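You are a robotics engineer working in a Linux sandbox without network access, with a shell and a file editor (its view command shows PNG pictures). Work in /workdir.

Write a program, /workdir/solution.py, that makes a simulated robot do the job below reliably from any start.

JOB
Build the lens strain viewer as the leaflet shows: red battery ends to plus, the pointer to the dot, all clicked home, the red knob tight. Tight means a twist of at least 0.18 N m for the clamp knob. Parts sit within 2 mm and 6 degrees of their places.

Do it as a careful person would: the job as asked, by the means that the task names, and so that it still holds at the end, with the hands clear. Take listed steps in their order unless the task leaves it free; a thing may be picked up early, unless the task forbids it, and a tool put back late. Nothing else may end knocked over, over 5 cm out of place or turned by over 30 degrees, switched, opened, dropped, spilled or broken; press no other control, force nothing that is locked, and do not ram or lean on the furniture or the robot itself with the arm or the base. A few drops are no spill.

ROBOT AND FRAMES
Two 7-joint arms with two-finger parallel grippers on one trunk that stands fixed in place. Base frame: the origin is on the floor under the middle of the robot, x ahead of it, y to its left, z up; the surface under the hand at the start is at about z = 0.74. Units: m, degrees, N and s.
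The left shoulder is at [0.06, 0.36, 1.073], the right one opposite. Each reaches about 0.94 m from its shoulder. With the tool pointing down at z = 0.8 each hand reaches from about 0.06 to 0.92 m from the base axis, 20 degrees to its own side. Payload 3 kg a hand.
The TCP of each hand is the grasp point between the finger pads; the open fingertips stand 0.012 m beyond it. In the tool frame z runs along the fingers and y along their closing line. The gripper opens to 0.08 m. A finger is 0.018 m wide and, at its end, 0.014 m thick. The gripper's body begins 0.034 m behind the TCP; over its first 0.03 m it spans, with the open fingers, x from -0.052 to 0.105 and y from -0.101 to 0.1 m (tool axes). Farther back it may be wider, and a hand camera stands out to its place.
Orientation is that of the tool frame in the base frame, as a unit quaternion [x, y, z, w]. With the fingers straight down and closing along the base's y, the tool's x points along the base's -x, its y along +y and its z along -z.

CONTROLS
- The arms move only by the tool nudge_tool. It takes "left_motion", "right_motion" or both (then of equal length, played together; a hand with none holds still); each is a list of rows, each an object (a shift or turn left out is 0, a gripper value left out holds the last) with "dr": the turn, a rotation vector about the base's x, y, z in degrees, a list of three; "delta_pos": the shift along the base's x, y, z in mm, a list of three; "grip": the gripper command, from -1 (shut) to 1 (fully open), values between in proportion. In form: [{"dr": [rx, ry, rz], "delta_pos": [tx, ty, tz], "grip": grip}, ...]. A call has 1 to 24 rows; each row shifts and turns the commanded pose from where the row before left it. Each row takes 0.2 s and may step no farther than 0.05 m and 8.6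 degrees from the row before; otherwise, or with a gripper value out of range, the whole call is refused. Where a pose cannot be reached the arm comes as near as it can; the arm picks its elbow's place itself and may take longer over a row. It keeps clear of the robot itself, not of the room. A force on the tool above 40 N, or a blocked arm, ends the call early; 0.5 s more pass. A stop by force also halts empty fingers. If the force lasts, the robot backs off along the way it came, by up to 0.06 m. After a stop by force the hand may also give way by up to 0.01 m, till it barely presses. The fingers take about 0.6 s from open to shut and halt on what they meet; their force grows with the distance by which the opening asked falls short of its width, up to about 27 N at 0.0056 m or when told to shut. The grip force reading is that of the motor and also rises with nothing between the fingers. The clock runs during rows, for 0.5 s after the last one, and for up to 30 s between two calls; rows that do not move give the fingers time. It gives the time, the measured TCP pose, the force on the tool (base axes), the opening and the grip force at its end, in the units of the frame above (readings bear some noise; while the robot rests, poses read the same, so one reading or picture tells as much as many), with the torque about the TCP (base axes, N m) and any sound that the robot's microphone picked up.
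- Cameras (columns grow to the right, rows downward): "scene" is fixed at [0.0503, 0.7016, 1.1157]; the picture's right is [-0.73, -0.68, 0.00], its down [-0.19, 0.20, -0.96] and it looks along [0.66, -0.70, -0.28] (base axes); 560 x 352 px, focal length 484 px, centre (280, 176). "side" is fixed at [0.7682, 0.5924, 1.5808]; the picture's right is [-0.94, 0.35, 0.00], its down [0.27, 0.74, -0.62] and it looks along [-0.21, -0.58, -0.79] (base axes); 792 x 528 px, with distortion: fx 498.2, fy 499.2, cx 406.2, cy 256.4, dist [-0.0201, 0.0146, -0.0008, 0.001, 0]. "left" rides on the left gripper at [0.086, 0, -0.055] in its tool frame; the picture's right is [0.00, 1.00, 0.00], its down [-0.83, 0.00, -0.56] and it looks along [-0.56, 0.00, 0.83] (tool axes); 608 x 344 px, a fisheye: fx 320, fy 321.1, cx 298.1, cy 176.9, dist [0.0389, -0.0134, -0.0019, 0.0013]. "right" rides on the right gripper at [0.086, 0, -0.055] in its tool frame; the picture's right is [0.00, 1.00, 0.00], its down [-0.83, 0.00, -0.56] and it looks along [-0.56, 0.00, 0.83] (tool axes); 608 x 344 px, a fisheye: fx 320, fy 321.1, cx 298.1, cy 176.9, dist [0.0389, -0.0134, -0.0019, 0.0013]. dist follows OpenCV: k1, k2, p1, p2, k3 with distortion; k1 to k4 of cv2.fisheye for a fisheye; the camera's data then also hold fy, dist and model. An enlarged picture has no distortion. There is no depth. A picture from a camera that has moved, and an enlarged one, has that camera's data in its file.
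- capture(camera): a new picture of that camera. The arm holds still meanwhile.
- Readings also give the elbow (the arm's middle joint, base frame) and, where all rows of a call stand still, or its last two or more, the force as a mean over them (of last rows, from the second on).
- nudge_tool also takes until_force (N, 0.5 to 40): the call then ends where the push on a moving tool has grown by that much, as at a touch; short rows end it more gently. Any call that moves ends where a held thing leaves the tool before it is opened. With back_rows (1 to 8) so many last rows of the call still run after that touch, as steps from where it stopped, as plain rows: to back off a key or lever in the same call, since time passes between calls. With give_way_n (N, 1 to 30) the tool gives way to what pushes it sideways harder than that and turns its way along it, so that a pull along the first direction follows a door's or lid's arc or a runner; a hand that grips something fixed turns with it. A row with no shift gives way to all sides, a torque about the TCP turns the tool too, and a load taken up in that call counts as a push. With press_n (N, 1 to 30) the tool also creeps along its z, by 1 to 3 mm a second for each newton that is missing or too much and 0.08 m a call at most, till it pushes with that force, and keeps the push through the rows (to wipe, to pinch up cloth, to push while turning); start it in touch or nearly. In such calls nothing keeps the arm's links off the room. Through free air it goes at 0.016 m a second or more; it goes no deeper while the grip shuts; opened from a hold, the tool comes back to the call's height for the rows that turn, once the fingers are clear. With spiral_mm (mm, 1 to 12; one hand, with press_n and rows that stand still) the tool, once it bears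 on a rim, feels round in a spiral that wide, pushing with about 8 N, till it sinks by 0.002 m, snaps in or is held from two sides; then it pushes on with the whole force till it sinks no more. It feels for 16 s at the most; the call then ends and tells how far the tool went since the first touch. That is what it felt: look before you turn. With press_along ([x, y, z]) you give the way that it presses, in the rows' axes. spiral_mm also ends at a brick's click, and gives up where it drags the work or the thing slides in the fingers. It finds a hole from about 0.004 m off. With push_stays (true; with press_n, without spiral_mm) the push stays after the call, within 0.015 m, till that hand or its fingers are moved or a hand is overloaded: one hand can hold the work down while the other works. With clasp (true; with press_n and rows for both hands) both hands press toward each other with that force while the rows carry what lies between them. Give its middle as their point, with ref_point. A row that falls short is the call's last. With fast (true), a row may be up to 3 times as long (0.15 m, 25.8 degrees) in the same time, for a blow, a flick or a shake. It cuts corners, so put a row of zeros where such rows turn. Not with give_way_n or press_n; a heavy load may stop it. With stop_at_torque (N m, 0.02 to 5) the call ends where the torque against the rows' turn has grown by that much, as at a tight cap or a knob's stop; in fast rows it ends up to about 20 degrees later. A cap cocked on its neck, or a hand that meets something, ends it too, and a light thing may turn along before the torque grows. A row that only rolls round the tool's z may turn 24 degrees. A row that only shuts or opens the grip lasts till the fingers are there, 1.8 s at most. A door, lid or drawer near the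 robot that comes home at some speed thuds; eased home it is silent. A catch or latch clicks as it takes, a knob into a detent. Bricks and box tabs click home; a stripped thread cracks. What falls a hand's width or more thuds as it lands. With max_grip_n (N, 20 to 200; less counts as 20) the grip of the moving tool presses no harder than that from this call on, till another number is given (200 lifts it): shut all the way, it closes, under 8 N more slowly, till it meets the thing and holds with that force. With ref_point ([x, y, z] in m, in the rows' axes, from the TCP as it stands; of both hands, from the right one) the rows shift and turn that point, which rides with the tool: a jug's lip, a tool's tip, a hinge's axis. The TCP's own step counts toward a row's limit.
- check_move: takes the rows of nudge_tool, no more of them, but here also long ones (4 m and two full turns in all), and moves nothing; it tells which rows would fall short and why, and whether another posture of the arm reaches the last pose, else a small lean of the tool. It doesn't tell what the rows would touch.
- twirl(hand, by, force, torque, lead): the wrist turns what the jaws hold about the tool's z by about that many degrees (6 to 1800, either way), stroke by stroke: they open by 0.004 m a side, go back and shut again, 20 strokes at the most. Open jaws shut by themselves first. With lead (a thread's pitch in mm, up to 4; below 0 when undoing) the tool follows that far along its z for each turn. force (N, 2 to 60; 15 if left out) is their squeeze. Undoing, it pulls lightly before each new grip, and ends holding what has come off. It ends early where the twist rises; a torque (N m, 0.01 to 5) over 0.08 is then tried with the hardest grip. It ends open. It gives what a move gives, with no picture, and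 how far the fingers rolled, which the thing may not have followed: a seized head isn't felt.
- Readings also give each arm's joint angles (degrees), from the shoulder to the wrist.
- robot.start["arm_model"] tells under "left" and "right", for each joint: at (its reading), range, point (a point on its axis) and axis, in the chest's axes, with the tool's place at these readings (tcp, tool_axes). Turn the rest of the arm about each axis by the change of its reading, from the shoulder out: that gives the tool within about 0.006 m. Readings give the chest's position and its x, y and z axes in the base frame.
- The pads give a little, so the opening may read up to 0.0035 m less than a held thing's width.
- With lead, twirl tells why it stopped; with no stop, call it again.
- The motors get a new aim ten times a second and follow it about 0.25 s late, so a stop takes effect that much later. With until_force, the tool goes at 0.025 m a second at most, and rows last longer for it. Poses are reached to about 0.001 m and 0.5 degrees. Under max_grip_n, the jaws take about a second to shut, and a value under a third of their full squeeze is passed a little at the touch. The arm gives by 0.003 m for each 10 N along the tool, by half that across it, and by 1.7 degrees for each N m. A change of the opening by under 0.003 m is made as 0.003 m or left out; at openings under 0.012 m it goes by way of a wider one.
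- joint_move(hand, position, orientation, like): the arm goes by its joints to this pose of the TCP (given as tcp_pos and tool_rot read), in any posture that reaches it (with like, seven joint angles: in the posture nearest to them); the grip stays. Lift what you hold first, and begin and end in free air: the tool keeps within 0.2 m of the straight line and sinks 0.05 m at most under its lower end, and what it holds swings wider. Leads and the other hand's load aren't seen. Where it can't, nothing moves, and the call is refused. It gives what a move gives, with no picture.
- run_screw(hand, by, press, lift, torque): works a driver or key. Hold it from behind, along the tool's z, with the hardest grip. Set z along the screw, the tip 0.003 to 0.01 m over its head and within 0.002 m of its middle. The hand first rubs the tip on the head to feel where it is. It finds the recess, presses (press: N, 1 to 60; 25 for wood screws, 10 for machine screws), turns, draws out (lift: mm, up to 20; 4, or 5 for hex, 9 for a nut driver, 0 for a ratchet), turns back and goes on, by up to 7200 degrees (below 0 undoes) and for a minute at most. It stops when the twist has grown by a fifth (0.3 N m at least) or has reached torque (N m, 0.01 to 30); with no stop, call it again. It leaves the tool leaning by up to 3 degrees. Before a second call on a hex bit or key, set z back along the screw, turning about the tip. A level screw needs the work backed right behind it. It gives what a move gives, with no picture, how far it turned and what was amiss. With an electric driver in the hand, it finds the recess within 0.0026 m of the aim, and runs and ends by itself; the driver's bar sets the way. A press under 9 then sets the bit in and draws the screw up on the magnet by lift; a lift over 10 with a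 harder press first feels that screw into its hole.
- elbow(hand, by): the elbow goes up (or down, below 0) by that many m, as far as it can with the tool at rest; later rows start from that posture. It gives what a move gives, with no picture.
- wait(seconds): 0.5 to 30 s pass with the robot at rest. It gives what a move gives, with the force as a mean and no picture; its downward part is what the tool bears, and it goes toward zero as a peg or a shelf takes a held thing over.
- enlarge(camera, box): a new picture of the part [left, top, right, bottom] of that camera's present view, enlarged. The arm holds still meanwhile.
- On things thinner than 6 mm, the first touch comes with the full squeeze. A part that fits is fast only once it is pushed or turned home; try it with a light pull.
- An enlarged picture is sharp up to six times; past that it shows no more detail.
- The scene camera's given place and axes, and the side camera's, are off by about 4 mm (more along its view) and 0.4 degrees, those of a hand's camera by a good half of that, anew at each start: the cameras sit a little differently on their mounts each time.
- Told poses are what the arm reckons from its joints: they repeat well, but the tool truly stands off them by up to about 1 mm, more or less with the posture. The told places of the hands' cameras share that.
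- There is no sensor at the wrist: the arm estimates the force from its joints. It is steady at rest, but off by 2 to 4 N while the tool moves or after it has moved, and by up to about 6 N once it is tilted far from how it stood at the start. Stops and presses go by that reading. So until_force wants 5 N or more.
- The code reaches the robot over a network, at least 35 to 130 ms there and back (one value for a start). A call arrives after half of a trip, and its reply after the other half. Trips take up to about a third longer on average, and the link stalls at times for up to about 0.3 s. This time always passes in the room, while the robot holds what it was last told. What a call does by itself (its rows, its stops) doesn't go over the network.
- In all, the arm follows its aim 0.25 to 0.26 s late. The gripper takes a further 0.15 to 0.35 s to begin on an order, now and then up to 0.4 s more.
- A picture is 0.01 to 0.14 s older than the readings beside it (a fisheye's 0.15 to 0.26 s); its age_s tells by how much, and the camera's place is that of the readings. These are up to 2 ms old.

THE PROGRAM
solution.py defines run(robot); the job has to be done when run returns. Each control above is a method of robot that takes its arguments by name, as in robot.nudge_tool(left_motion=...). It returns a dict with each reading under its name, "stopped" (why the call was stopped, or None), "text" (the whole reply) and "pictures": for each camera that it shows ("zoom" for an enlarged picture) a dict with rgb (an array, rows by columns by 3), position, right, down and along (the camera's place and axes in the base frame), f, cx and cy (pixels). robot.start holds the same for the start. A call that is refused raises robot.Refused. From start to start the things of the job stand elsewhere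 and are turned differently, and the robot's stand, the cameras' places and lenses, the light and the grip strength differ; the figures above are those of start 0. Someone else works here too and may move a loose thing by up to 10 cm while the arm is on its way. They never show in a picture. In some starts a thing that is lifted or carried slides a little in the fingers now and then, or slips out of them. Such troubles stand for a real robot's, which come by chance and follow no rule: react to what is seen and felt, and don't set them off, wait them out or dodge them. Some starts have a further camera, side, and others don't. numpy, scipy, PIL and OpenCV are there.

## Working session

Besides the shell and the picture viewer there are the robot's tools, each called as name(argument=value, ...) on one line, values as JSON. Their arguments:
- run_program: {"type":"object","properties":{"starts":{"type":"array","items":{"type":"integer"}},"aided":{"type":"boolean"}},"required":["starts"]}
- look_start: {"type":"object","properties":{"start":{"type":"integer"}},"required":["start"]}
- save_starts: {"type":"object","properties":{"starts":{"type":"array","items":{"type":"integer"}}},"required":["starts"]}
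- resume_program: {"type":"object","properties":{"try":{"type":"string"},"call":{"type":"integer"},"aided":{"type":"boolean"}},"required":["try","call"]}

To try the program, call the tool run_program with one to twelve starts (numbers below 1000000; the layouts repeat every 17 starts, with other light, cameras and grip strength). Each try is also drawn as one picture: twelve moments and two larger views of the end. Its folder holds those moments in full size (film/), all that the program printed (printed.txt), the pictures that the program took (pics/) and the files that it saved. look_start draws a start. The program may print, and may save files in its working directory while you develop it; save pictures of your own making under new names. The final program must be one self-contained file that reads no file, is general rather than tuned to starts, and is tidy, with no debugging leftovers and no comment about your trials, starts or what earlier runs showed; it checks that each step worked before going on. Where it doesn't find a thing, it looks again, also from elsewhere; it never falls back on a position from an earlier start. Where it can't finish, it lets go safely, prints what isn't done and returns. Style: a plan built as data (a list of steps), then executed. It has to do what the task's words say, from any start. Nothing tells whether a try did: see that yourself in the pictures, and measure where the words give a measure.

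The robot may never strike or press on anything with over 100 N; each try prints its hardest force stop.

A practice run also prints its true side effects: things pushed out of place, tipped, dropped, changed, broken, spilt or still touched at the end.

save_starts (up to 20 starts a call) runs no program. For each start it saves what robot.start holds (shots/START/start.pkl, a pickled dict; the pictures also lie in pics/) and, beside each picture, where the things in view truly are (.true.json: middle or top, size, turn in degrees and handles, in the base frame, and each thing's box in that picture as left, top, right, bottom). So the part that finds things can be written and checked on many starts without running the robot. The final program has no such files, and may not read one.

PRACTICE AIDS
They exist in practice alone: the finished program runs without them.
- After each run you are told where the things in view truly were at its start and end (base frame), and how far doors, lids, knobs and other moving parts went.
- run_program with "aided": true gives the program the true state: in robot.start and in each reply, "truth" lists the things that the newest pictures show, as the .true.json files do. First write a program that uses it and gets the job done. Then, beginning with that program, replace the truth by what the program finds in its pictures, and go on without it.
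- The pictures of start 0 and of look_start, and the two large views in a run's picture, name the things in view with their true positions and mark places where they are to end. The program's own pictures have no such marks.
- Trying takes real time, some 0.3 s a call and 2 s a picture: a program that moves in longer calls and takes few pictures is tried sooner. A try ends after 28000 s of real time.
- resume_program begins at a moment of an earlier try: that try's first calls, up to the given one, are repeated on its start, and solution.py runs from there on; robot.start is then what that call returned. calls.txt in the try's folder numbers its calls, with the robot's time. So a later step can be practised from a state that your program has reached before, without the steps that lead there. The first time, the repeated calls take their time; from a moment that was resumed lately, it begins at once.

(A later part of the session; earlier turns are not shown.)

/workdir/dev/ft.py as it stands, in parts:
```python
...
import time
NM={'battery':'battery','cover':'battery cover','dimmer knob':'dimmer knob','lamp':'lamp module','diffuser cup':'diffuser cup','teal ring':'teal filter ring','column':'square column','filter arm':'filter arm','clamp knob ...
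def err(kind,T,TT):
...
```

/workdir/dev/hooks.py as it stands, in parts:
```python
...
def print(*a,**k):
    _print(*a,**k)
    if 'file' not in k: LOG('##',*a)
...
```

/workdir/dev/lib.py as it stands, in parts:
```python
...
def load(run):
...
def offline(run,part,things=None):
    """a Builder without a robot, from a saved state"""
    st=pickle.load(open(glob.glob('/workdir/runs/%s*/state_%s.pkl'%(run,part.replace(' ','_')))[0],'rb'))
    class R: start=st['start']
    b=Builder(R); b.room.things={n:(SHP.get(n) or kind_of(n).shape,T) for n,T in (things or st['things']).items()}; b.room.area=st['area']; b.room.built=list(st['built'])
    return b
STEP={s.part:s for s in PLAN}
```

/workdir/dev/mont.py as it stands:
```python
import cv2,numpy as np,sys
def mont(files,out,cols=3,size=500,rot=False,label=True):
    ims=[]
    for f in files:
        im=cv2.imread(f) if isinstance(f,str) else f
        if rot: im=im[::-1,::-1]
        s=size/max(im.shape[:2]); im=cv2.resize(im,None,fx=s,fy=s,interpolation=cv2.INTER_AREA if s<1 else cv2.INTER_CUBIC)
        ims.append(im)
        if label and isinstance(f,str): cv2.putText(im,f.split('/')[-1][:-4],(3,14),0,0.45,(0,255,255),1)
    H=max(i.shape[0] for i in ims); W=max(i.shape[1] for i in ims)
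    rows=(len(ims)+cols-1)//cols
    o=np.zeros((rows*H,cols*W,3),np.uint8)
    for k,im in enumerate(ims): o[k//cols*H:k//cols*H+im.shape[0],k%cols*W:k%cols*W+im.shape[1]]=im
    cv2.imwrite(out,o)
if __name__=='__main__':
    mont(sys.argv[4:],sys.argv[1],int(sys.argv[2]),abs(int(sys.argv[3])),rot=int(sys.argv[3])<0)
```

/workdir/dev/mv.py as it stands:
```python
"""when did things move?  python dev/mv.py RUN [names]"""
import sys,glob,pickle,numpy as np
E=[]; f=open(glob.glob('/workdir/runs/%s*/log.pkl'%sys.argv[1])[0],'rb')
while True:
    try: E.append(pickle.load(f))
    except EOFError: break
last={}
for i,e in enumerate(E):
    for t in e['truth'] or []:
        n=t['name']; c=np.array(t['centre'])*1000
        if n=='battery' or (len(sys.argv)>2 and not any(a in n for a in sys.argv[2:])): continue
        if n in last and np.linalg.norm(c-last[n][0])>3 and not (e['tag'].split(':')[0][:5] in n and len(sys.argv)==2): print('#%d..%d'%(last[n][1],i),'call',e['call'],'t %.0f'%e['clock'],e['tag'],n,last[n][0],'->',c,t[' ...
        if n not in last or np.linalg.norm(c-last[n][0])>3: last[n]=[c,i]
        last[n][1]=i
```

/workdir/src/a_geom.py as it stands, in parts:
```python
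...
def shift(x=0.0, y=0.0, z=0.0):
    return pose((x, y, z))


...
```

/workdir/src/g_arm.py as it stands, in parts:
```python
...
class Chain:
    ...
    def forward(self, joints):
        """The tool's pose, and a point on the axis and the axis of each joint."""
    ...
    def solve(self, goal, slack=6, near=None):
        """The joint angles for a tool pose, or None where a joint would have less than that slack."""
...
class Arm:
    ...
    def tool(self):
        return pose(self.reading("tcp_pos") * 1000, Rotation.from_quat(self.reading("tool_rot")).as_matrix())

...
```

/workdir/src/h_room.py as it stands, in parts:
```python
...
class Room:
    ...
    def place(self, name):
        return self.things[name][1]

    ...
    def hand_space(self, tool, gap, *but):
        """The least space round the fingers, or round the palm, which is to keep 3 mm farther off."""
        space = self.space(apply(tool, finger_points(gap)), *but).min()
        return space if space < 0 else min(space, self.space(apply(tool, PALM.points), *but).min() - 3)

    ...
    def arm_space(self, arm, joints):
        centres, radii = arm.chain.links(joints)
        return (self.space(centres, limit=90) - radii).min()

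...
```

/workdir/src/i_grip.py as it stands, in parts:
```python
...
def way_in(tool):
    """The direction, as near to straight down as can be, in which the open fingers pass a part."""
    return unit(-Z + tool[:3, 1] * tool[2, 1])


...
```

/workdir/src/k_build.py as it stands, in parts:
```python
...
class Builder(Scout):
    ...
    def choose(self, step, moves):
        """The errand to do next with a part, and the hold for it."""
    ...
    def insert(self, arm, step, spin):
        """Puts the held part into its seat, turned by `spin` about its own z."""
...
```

View /workdir/pics/a.png

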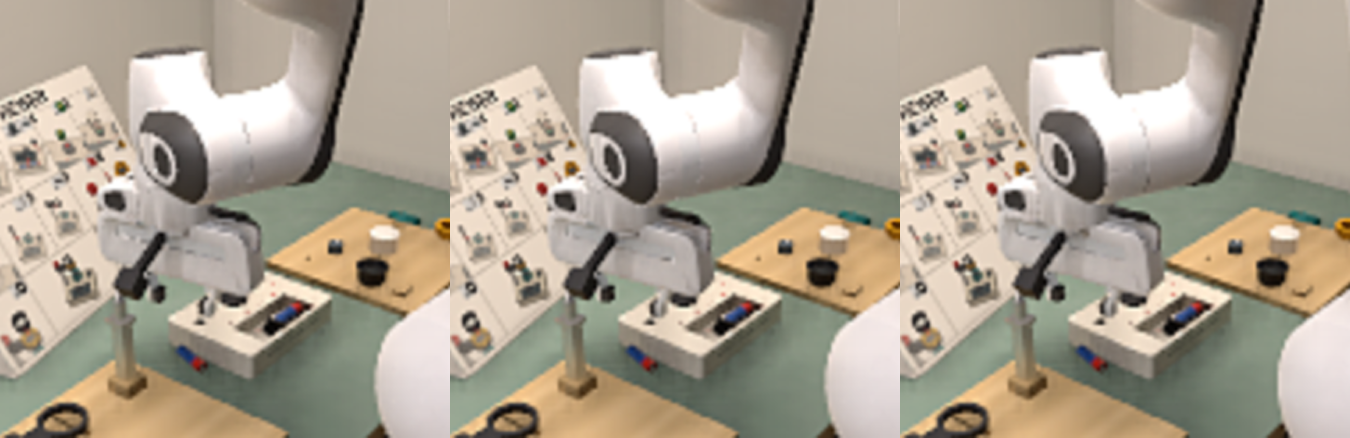

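```bash
cd /workdir
cat >> dev/lib.py <<'E'
def put(b,v,load=None):
    """puts the offline builder's arm where it was at a view"""
    arm=b.arms[v.side=='right']; r=b.link.reading=dict(b.link.reading); arm.aim=v.tool
    r[v.side+'_joint angles']=v.joints; r[v.side+'_finger_gap']=v.gap/1000; r[v.side+'_tcp_pos']=v.tool[:3,3]/1000; r[v.side+'_tool_rot']=Rotation.from_matrix(v.tool[:3,:3]).as_quat()
    return arm
E
cat > /tmp/a.py <<'E'
import sys,time; sys.path.insert(0,'dev')
from lib import *
V=load('033_start51'); v=V[-1]; b=offline('033_start51','teal ring',v.things); room=b.room; name='teal ring'; arm=put(b,v); b.heading_known=True
e,h=b.choose(STEP[name],0); T=room.place(name); tool=T@h.grip; goal=shift(*-40*way_in(tool))@tool; print(goal,room.area[:,1].min(),h.opening)
for up in (0,15,50,100,200):
    g=shift(z=up)@goal; j=arm.chain.solve(g,2); print(up,j,j is not None and room.arm_space(arm,j),room.hand_space(g,h.opening))
j0=arm.chain.solve(shift(z=50)@arm.aim,-3,arm.joints); j1=arm.chain.solve(shift(z=100)@goal,2)
for j in np.linspace(j0,j1,8): print(j,'%.0f %.0f'%(room.arm_space(arm,j),room.hand_space(arm.chain.forward(j)[0],h.opening)))
E
python /tmp/a.py; sed -n 1,40p dev/ft.py
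```

```text
[[   0.09   -1.     -0.04  617.45]
 [  -0.9    -0.1     0.42 -413.3 ]
 [  -0.42   -0.     -0.91  804.01]
 [   0.      0.      0.      1.  ]] -590.4734 73
0 [ -12.18   31.09    1.77  117.33   34.12   44.35 -133.47] 22.0 10.000647365937539
15 [ -12.21   29.19    1.65  117.8    33.43   45.63 -132.52] 22.0 10.000647365937539
50 [ -12.31   24.93    1.41  118.49   31.84   48.81 -130.31] 22.0 10.000647365937539
100 [ -12.54   19.38    1.15  118.54   29.7    53.76 -127.19] 22.0 10.000647365937539
200 [ -13.15   10.52    0.82  115.29   26.33   64.86 -121.43] 20.790375175417182 10.000647365937539
[ -3.    13.24  -1.63 128.56   0.55  38.27  14.86] 22 19
[ -4.36  14.11  -1.23 127.13   4.71  40.48  -5.44] 22 19
[ -5.72  14.99  -0.84 125.7    8.88  42.69 -25.73] 22 19
[ -7.09  15.87  -0.44 124.27  13.04  44.91 -46.02] 22 19
[ -8.45  16.75  -0.04 122.84  17.21  47.12 -66.32] 22 19
[ -9.81  17.62   0.35 121.41  21.37  49.33 -86.61] 22 19
[ -11.17   18.5     0.75  119.98   25.54   51.55 -106.9 ] 22 19
[ -12.54   19.38    1.15  118.54   29.7    53.76 -127.19] 22 10
from lib import *
import time
NM={'battery':'battery','cover':'battery cover','dimmer knob':'dimmer knob','lamp':'lamp module','diffuser cup':'diffuser cup','teal ring':'teal filter ring','column':'square column','filter arm':'filter arm','clamp knob':'clamp knob','yellow ring':'yellow filter ring','eyepiece':'eyepiece'}
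def err(kind,T,TT):
    c=apply(T,kind.shape.middle-[0,0,3.9*(kind.shape is LAMP)])
    t=min(TT[NM[kind.name]],key=lambda t:np.linalg.norm(np.array(t['centre'])*1000-c))
    tilt=angle(T[:3,2],Z); tilt=abs(90-tilt) if kind.shape is BATTERY else tilt
    x=T[:3,2] if kind.shape is BATTERY else T[:3,0]
    return np.linalg.norm(np.array(t['centre'])*1000-c),tilt,t['tilt'],wrap(heading(x)-t['yaw'])
def recal(V,TT):
    H=tpose(TT['viewer housing'][0],HOUSING)
    for side in('left','right'):
        vs=[v for v in V if v.side==side]; seen=[]
        for v in vs:
            if v.holds(v.project(H[:3,3]),70):
                m=fit(HOUSING,H,[v],(8,5,3,1.5,.8))
                if m.share>.45: seen.append((v.T,inverse(v.T)@m.T))
        r=least_squares(lambda x:np.concatenate([untwist(inverse(H)@c@twist(x)@rel)/[.3,.3,.6,.4,.4,.1] for c,rel in seen]+[x/[2,2,2.5,.25,.25,.25]]),np.zeros(6))
        for v in vs: v.T=v.T@twist(r.x)
if __name__=='__main__':
  for s in map(int,sys.argv[1:]):
    V=load('01[23]_start%d'%s); TT=truths(s); t0=time.time()
    HH=[find_housing([v]) for v in V if v.tag=='first']; assert all(h is not None for h in HH); recal(V,TT)
    H=find_housing([v for v in V if v.tag=='first']); out=[f'{s} H {untwist(inverse(tpose(TT["viewer housing"][0],HOUSING))@H)[[0,1,2,5]].round(1)}']
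    B=[(HOUSING,H)]; S={side:[v for v in V if v.side==side and v.tag=='survey'] for side in('left','right')}
    for side,sh,sg in(('left',LEFT_BOARD,1),('right',RIGHT_BOARD,-1)):
        T=find_board(S[side],sh,H@shift(-35,280*sg,-26)); B.append((sh,T)); out.append(str(untwist(inverse(tpose(TT[side+' strain viewer parts board'][0],sh))@T)[[0,1,5]].round(1)))
    T=find_leaflet(V,H@shift(200,0,-38)); B.append((LEAFLET,T)); out.append('leaf '+str(untwist(inverse(tpose(TT['strain viewer leaflet'][0],LEAFLET))@T)[[0,1,5]].round(1)))
    area=table_outline(V); print(*out,(area.min(0)-H[:2,3]).round(),(area.max(0)-H[:2,3]).round(),'%.1fs'%(time.time()-t0)); out=[]
    m=fit(COLUMN,B[1][1]@shift(70,-80,2.3),S['left'],(2,1,.6),(1,1,1,.5,.5,1),others=B); B.append((COLUMN,m.T)); out.append('col %.2f'%m.share)
    for name in ('filter arm','cover','battery','battery','eyepiece','teal ring','yellow ring','diffuser cup','clamp knob','lamp','dimmer knob'):
        k=KINDS[name]; vs=S['left' if name in('filter arm','cover','battery') else 'right']
        m=seek(vs,k,B,sites(vs,k,B,area))
        if m is None: out.append(name+' MISSING'); continue
        B.append((k.shape,m.T)); e=err(k,m.T,TT); bad=e[0]>3 or (name!='battery' and abs(e[1]-e[2])>7) or (name in('battery','filter arm') and abs(e[3])>6)
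        out.append(('**' if bad else '')+'%s %.1f %.0f/%d %.2f'%(name[:4],e[0],e[1],e[2],m.share)+(' y%.0f'%e[3] if name in('dimmer knob',) or bad else ''))
    print('   ',' | '.join(out),'%.1fs'%(time.time()-t0),flush=True)
```

```bash
cd /workdir && ls && wc -l src/*.py && ls dev runs | head -120
```

```text
dev
pics
runs
shots
solution.py
src
start0
  255 src/a_geom.py
   68 src/b_models.py
   33 src/c_hand.py
  198 src/d_vision.py
   70 src/e_kinds.py
  262 src/f_find.py
  238 src/g_arm.py
   96 src/h_room.py
  168 src/i_grip.py
  191 src/j_scout.py
  303 src/k_build.py
   37 src/l_plan.py
 1919 total
dev:
arm0.py
ba.py
base.py
col.py
d1.py
dims.py
ft.py
h.pkl
he.py
hfit.py
hfit2.py
hooks.py
kt.py
lib.py
mk.sh
mont.py
mv.py
old
pfit.py
pfit2.py
r.py
rig.py
sm.py
sub.py
t1.py
t2.py
t3.py
tools.py
tune.py

runs:
002_start0
003_start0
004_start0
005_start0
006_start0
006_start13
007_start8
008_start8
009_start8
010_start2
011_start2
012_start17
012_start18
012_start19
012_start20
012_start21
012_start22
012_start23
012_start24
012_start25
013_start13
014_start13
015_start15
016_start15
017_start15
018_start15
019_start15
020_start15
021_start15
022_start15
023_start15
024_start15
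025_start15
026_start15
027_start15
028_start15
029_start15
030_start34
030_start36
030_start47
030_start48
031_start34
032_start34
033_start51
033_start52
033_start53
033_start54
033_start64
033_start65
```

```bash
cd /workdir && cat src/a_geom.py src/b_models.py src/c_hand.py
```

```text
"""Builds the lens strain viewer with two arms and their hand cameras.

Lengths are in mm and angles in degrees. A pose is a 4 x 4 matrix in the base frame.
"""
from collections import namedtuple
from dataclasses import dataclass
from itertools import product

import cv2
import numpy as np
from scipy.optimize import least_squares
from scipy.spatial import KDTree
from scipy.spatial.transform import Rotation
from scipy.stats import theilslopes

X, Y, Z = np.eye(3)


# ---------------------------------------------------------------- poses

def unit(v):
    v = np.asarray(v, float)
    return v / (np.linalg.norm(v, axis=-1, keepdims=True) + 1e-12)


def pose(place=(0, 0, 0), axes=None):
    T = np.eye(4)
    T[:3, 3] = place
    if axes is not None:
        T[:3, :3] = axes
    return T


def shift(x=0.0, y=0.0, z=0.0):
    return pose((x, y, z))


def turn(axis, degrees):
    return pose(axes=Rotation.from_rotvec(unit(axis) * np.radians(degrees)).as_matrix())


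def twist(v):
    """The pose for a shift v[:3] and a rotation vector v[3:6] in degrees."""
    return pose(v[:3], Rotation.from_rotvec(v[3:6], degrees=True).as_matrix())


def untwist(T):
    return np.r_[T[:3, 3], Rotation.from_matrix(T[:3, :3]).as_rotvec(degrees=True)]


def inverse(T):
    return pose(-T[:3, :3].T @ T[:3, 3], T[:3, :3].T)


def apply(T, points):
    return np.asarray(points, float) @ T[:3, :3].T + T[:3, 3]


def frame(place, z, x=X):
    """The pose with the given z axis whose x axis lies nearest to x."""
    z = unit(z)
    x = np.asarray(x, float) - z * (z @ x)
    x = unit(x if np.linalg.norm(x) > 1e-6 else np.cross(z, Y if abs(z[1]) < 0.9 else X))
    return pose(place, np.c_[x, np.cross(z, x), z])


def angle(a, b):
    return np.degrees(np.arccos(np.clip(unit(a) @ unit(b), -1, 1)))


def heading(v):
    return np.degrees(np.arctan2(v[1], v[0]))


def wrap(degrees, period=360):
    return (degrees + period / 2) % period - period / 2


def apart(A, B):
    """The distance and the angle between two poses."""
    d = untwist(inverse(A) @ B)
    return np.linalg.norm(d[:3]), np.linalg.norm(d[3:])


def blend(A, B, share):
    """The pose that share of the way from A to B."""
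    axes = twist(untwist(inverse(A) @ B) * share)[:3, :3]
    return pose(A[:3, 3] + share * (B[:3, 3] - A[:3, 3]), A[:3, :3] @ axes)


# ---------------------------------------------------------------- shapes

class Solid:
    """A profile of (radius, z) points swept round an axis, or round a rectangle with the half sides `core`.

    The profile runs from the underside outward and up. `lines` numbers the points whose rings show
    as edges from any side; other rings count only where they bound the outline.
    """
    RIM = 16.0

    def __init__(self, profile, core=(0, 0), at=None, lines=(), outline=True, colour=None):
        self.profile, self.core = np.array(profile, float), np.array(core, float)
        self.at = np.eye(4) if at is None else at
        self.lines, self.outline, self.colour = lines, outline, colour
        self.back = inverse(self.at)
        self.grid = max(0.2, np.ptp(self.profile, axis=0).max() / 300)
        filled = self.profile.copy()
        filled[filled[:, 0] == 0, 0] = -self.core.min() - self.RIM - 1
        self.low = np.array([-self.core.min() - 1, filled[:, 1].min() - self.RIM])
        self.high = filled.max(0) + self.RIM
        inside = np.zeros(np.ceil((self.high - self.low) / self.grid).astype(int)[::-1] + 1, np.uint8)
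        cv2.fillPoly(inside, [np.round((filled - self.low) / self.grid).astype(np.int32)], 1)
        depth = cv2.distanceTransform(inside, cv2.DIST_L2, cv2.DIST_MASK_PRECISE)
        away = cv2.distanceTransform(1 - inside, cv2.DIST_L2, cv2.DIST_MASK_PRECISE)
        self.table = (away - np.maximum(depth - 1, 0)) * self.grid

    def distance(self, points):
        p = apply(self.back, points)
        u, v = np.abs(p[..., 0]) - self.core[0], np.abs(p[..., 1]) - self.core[1]
        r = np.hypot(np.maximum(u, 0), np.maximum(v, 0)) + np.minimum(np.maximum(u, v), 0)
        r0, z0 = np.minimum(r, self.high[0]), np.clip(p[..., 2], self.low[1], self.high[1])
        near = self.table[((z0 - self.low[1]) / self.grid + 0.5).astype(int),
                          ((r0 - self.low[0]) / self.grid + 0.5).astype(int)]
        return near + np.hypot(r - r0, p[..., 2] - z0)

    def ring(self, r, z, step):
        """Points round the solid at a profile point, with their outward directions."""
        count = 4 * max(1, int(round(np.pi * r / 2 / step)))
        a = (np.arange(count) + 0.5) * 2 * np.pi / count
        out = np.c_[np.cos(a), np.sin(a)]
        base, outs = [np.sign(out) * self.core], [out]
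        for k in (0, 1):
            n = int(round(2 * self.core[k] / step))
            along = ((np.arange(n) + 0.5) / max(n, 1) * 2 - 1) * self.core[k]
            for side in (-1, 1):
                base.append(np.outer(along, np.eye(2)[k]) + side * self.core[1 - k] * np.eye(2)[1 - k])
                outs.append(np.tile(side * np.eye(2)[1 - k], (n, 1)))
        out = np.concatenate(outs)
        return np.c_[np.concatenate(base) + r * out, np.full(len(out), z)], np.c_[out, np.zeros(len(out))]

    def surface(self, step):
        points = [self.profile[-1:]]
        for a, b in zip(self.profile[:-1], self.profile[1:]):
            points.append(np.linspace(a, b, int(np.ceil(np.linalg.norm(b - a) / step)), endpoint=False))
        return apply(self.at, np.concatenate([self.ring(r, z, step)[0] for r, z in np.concatenate(points)]))

    def pieces(self):
        """Point sets whose convex hulls together cover the solid."""
        rising = [(a, b) for a, b in zip(self.profile[:-1], self.profile[1:]) if b[1] - a[1] > 0.5]
        a = (np.arange(20) + 0.5) * np.pi / 10
        out = np.c_[np.cos(a), np.sin(a)]
        rings = [[np.c_[np.sign(out) * self.core + r * out, np.full(20, z)] for r, z in ends] for ends in rising]
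        return [apply(self.at, np.concatenate(pair)) for pair in rings]

    def edges(self, eye, step):
        """Points and directions of the edges that would show to an eye if nothing were in the way."""
        eye = apply(self.back, eye)
        run = np.diff(self.profile, axis=0)
        normal = unit(np.c_[run[:, 1], -run[:, 0]])
        points, ways = [np.zeros((0, 3))], [np.zeros((0, 3))]
        for k, (r, z) in enumerate(self.profile[1:-1], 1):
            convex = run[k - 1, 0] * run[k, 1] > run[k - 1, 1] * run[k, 0]
            if k not in self.lines and not (convex and self.outline):
                continue
            p, out = self.ring(r, z, step)
            front = [((eye - p) * (n[0] * out + n[1] * Z)).sum(1) > 0 for n in normal[k - 1:k + 1]]
            keep = front[0] | front[1] if k in self.lines else front[0] != front[1]
            points.append(p[keep])
            ways.append(np.cross(Z, out[keep]))
        corners = {(a * self.core[0], b * self.core[1]) for a in (-1, 1) for b in (-1, 1)}
        for (r, z), d, n in zip(self.profile, run, normal):
            count = int(np.linalg.norm(d) / step + 0.3)
            if n[0] < 0.2 or count == 0 or not self.outline:
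                continue
            for corner in map(np.array, corners):
                e = eye[:2] - corner
                cosine = (r - n[1] * (eye[2] - z) / n[0]) / (np.linalg.norm(e) + 1e-9)
                for side in (-1, 1) if abs(cosine) < 1 else ():
                    a = np.arctan2(e[1], e[0]) + side * np.arccos(cosine)
                    out = np.array([np.cos(a), np.sin(a)])
                    if (out * corner >= 0).all():
                        way = np.r_[d[0] * out, d[1]]
                        points.append(np.r_[corner + r * out, z] + np.outer((np.arange(count) + 0.5) / count, way))
                        ways.append(np.tile(unit(way), (count, 1)))
        return apply(self.at, np.concatenate(points)), np.concatenate(ways) @ self.at[:3, :3].T


def block(half_x, half_y, low, high, at=None, round_by=0.2, **more):
    return Solid([(0, low), (round_by, low), (round_by, high), (0, high)],
                 (half_x - round_by, half_y - round_by), at, **more)


class Shape:
    """Solids, less the hollows `cuts`, with the closed outlines `marks` drawn on them."""

    def __init__(self, solids, cuts=(), marks=(), step=1.5):
        self.solids, self.cuts, self.step = solids, cuts, step
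        self.points = np.concatenate([s.surface(2 * step) for s in solids])
        self.middle = (self.points.min(0) + self.points.max(0)) / 2
        self.reach = np.linalg.norm(self.points - self.middle, axis=1).max()
        self.pieces = [(s.colour, piece) for s in solids for piece in s.pieces()]
        points, ways = [np.zeros((0, 3))], [np.zeros((0, 3))]
        for corners in marks:
            for a, b in zip(corners, np.roll(corners, -1, 0)):
                count = max(1, int(np.linalg.norm(b - a) / min(step, 1.5)))
                points.append(a + np.outer((np.arange(count) + 0.5) / count, b - a))
                ways.append(np.tile(unit(b - a), (count, 1)))
        self.marks = np.concatenate(points), np.concatenate(ways)

    def distance(self, points):
        d = np.min([s.distance(points) for s in self.solids], 0)
        for cut in self.cuts:
            d = np.maximum(d, -cut.distance(points))
        return d

    def edges(self, eye):
        found = [s.edges(eye, self.step) for s in self.solids] + [self.marks]
        return np.concatenate([f[0] for f in found]), np.concatenate([f[1] for f in found])


def clearance(points, bodies, limit=50.0):
    """How far each point is from the nearest of the (shape, pose) bodies, up to the limit."""
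    d = np.full(points.shape[:-1], float(limit))
    for shape, T in bodies:
        near = ((points - apply(T, shape.middle)) ** 2).sum(-1) < (shape.reach + limit) ** 2
        if near.any():
            d[near] = np.minimum(d[near], shape.distance(apply(inverse(T), points[near])))
    return d


def in_sight(points, eye, bodies, margin=-0.25):
    """Which points no body hides from the eye."""
    steps = np.r_[0.6, 1.2, 2, 3, 4.5, np.arange(6, 36, 2.0), np.arange(36, 180, 5.0)]
    steps = steps[steps < np.linalg.norm(eye - points, axis=1).min(initial=999) - 40]
    rays = points[:, None] + steps[:, None] * unit(eye - points)[:, None]
    return clearance(rays, bodies, 5).min(1, initial=5) > margin


def mark(corners, x, y, z):
    return np.c_[np.array(corners, float), np.zeros(len(corners))] + (x, y, z)


def bar(half_x, half_y):
    return [(-half_x, -half_y), (half_x, -half_y), (half_x, half_y), (-half_x, half_y)]


def cross(arm, half):
    quarter = np.array([(arm, -half), (arm, half), (half, half)])
    return np.concatenate([quarter @ turn(Z, a)[:2, :2].T for a in (0, 90, 180, 270)])


def disc(radius):
    a = np.linspace(0, 2 * np.pi, 16, endpoint=False)
    return radius * np.c_[np.cos(a), np.sin(a)]



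# ---------------------------------------------------------------- what stands on the table

TABLE_HEIGHT = 740.0


def housing_shape():
    """The housing, with its origin in the middle of the top face."""
    body = Solid([(0, -38), (7, -38), (8.4, -34.7), (8.4, -1.3), (7.1, 0), (0, 0)], (60.6, 81.6), colour="white")
    socket = Solid([(0, 0), (19.1, 0), (19.1, 6.7), (18.1, 7.7), (0, 7.7)], at=shift(31), lines=(1,), colour="dark")
    shaft = block(2.25, 3, 0, 8.8, shift(33, -66), outline=False)
    clips = [block(10.3, half, -23, top, shift(-37, y), outline=False, colour="dark")
             for y, half, top in ((0, 3, -5), (-47.5, 3, -9), (-9.5, 3, -9), (9.5, 3, -9), (47.5, 3, -9))]
    marks = [mark(disc(2), 14, -66, 0), mark(bar(6.15, 6.15), 31, 68, -1.3), mark(bar(24.9, 54.2), -37, 0, -1.3)]
    for x, z in ((-3, 0), (-19.5, -22.9), (-54.5, -22.9)):
        marks += [mark(cross(4.5, 0.8), x, y, z) for y in (-45.15, 12.2)]
        marks += [mark(bar(0.8, 3.5), x, y, z) for y in (45.15, -12.2)]
    cuts = [block(25.2, 54.5, -23, 20, shift(-37)), block(6.4, 6.4, -20, 20, shift(31, 68))]
    return Shape([body, socket, shaft, *clips], cuts, marks, step=2.5)


def board_shape(fixtures):
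    """A parts board, with its origin in the middle of the top face."""
    return Shape([block(125, 125, -12, 0)] + [block(dx, dy, 0, top, shift(x, y)) for x, y, dx, dy, top in fixtures], step=4)


HOUSING = housing_shape()
CRADLES = [(-92.2 + x, y, dx, 2.9, top) for y in (-13.8, 24.1, 61.2, 99.1)
           for x, dx, top in ((-9.2, 1.8, 12.6), (0, 9, 4.4), (9.2, 1.8, 12.6))]
LEFT_BOARD = board_shape([(70, -80, 16, 16, 18), (76, 4.5, 26.5, 4, 7), (76, 89.2, 16, 4, 7), *CRADLES])
RIGHT_BOARD = board_shape([(-85, 85, 10, 14, 8), (74.7, 82.5, 2.4, 2.4, 8)])
LEAFLET = Shape([block(3, 214, -3, 300, shift(2) @ turn(Y, 27), colour="print"),
                 block(60, 205, 0, 130, shift(134), colour="print")], step=8)


# ---------------------------------------------------------------- the parts, with z up as they sit when built in

def lathe(colour, *profile, **more):
    return Solid(profile, colour=colour, **more)


BATTERY = Shape([lathe("blue", (0, -25), (6.5, -25), (7, -24.5), (7, 10.5), (0, 10.5), lines=(3,)),
                 lathe("red", (0, 10.5), (7, 10.5), (7, 23.3), (6.5, 23.8), (0, 23.8)),
                 lathe(None, (0, 23.8), (2.3, 23.8), (2.3, 25), (0, 25), outline=False)], step=1)
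COVER = Shape([block(59, 28, 3.3, 6.3, round_by=3, colour="dark"),
               Solid([(0, 0), (0.3, 0), (1.8, 1.5), (1.8, 3.3), (0, 3.3)], (52.7, 23.1), colour="dark"),
               block(17.3, 4.1, 6.3, 17.3, round_by=1.5, colour="dark")], step=2)
DIMMER = Shape([lathe("dark", (0, 0), (11.2, 0), (12, 0.8), (12, 15), (11, 16), (0, 16))], step=1)
LAMP = Shape([lathe("green", (0, 0), (12.5, 0), (13, 0.5), (13, 11.9), (11.7, 13.2), (0, 13.2)),
              lathe("yellow", (0, 13.2), (7, 13.2), (6.2, 14.5), (0, 14.5), lines=(1,))], step=1)
PINS = Shape([lathe(None, (0, -7.8), (0.6, -7.8), (1.4, -6.3), (1.4, 0), (0, 0), at=shift(y=y)) for y in (-6, 6)], step=0.6)
CUP = Shape([lathe("white", (0, 24), (19.7, 24), (19.7, 1.2), (20.9, 0), (23, 0), (23, 26.6), (21.6, 28), (0, 28))], step=1.3)
TEAL = Shape([lathe("teal", (0, 7.5), (18, 7.5), (19, 9), (23.6, 9), (23.6, 1), (24.6, 0), (27.5, 0), (27.5, 12.5),
                    (18.8, 12.5), (18.8, 10.8), (0, 10.8), lines=(2, 9))], step=1.5)
COLUMN = Shape([block(6, 6, 0, 15.7, colour="white"), block(8, 8, 15.7, 90.6, colour="white"),
                block(12, 12, 90.6, 96.2, colour="white"), block(5, 5, 96.2, 119, colour="white"),
                lathe(None, (0, 119), (2.85, 119), (2.85, 134), (1.9, 135), (0, 135))], step=1.5)
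ARM = Shape([lathe("dark", (21.5, 5), (21.5, 0), (27.8, 0), (27.8, 10.2), (21.5, 10.2), (21.5, 5), at=shift(68)),
             block(13.5, 12.6, 0, 23.6, round_by=4.7, colour="dark"),
             block(18, 12.5, 0, 10.2, shift(26), colour="dark")],
            [block(5.3, 5.3, -5, 30)], [mark(bar(5.3, 5.3), 0, 0, 23.6)], step=2)
CLAMP = Shape([lathe("red", (3.3, 5), (3.3, 0), (8.8, 0), (8.8, 5.1), (14, 5.1), (14, 15.2), (3.3, 15.2), (3.3, 5),
                     lines=(1, 6))], step=1)
YELLOW = Shape([lathe("yellow", (0, 2.8), (17.9, 2.8), (17.9, 0), (19.5, 0), (21.1, 1.6), (21.1, 8), (26, 8), (26, 19),
                      (19, 19), (17.9, 17.9), (17.9, 6), (0, 6))], step=1.5)
EYEPIECE = Shape([lathe("dark", (0, 11), (13.9, 11), (13.9, 0), (16.3, 0), (17.4, 1.1), (17.4, 7), (21, 7), (21, 18.6),
                        (24, 28), (21, 28), (17, 18.8), (14, 18.8), (14, 16), (0, 16), lines=(1, 12))], step=1.3)


# ---------------------------------------------------------------- the hand, in its tool frame

LENS = frame((86, 0, -55), (-0.5624, 0, 0.8269), Y)
FINGER = Shape([block(9, 7.25, -6, 12, shift(y=7.25), round_by=1),
                block(10, 4, -11, 11, shift(0, 16, -14) @ turn(X, 30)),
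                block(11, 7.5, -35, -22, shift(y=18.5))])
PALM = Shape([block(20, 104, -158, -34, round_by=5),
              block(13, 18, -82, -43, shift(-40)),
              block(13, 15, -25, 1, LENS @ turn(Z, 90)),
              block(32, 6, -6, 6, shift(52, 0, -82) @ turn(Y, -22)),
              Solid([(0, -290), (46, -290), (46, -105), (0, -105)])], step=4)


def fingers(tool, gap):
    return [(FINGER, tool @ turn(Z, a) @ shift(y=gap / 2)) for a in (0, 180)]


def finger_points(gap):
    one = FINGER.points + gap / 2 * Y
    return np.r_[one, one * (1, -1, 1)]


def upright(place, yaw=0.0, pitch=0.0):
    """A tool pose with the fingers down; a pitch above 0 raises the camera's side."""
    return shift(*place) @ turn(Z, yaw) @ turn(Y, 180 + pitch)


def looking_at(point, distance, yaw, pitch):
    """The tool pose that puts a point on the camera's axis."""
    return upright(point - apply(upright((0, 0, 0), yaw, pitch) @ LENS, (0, 0, distance)), yaw, pitch)
```

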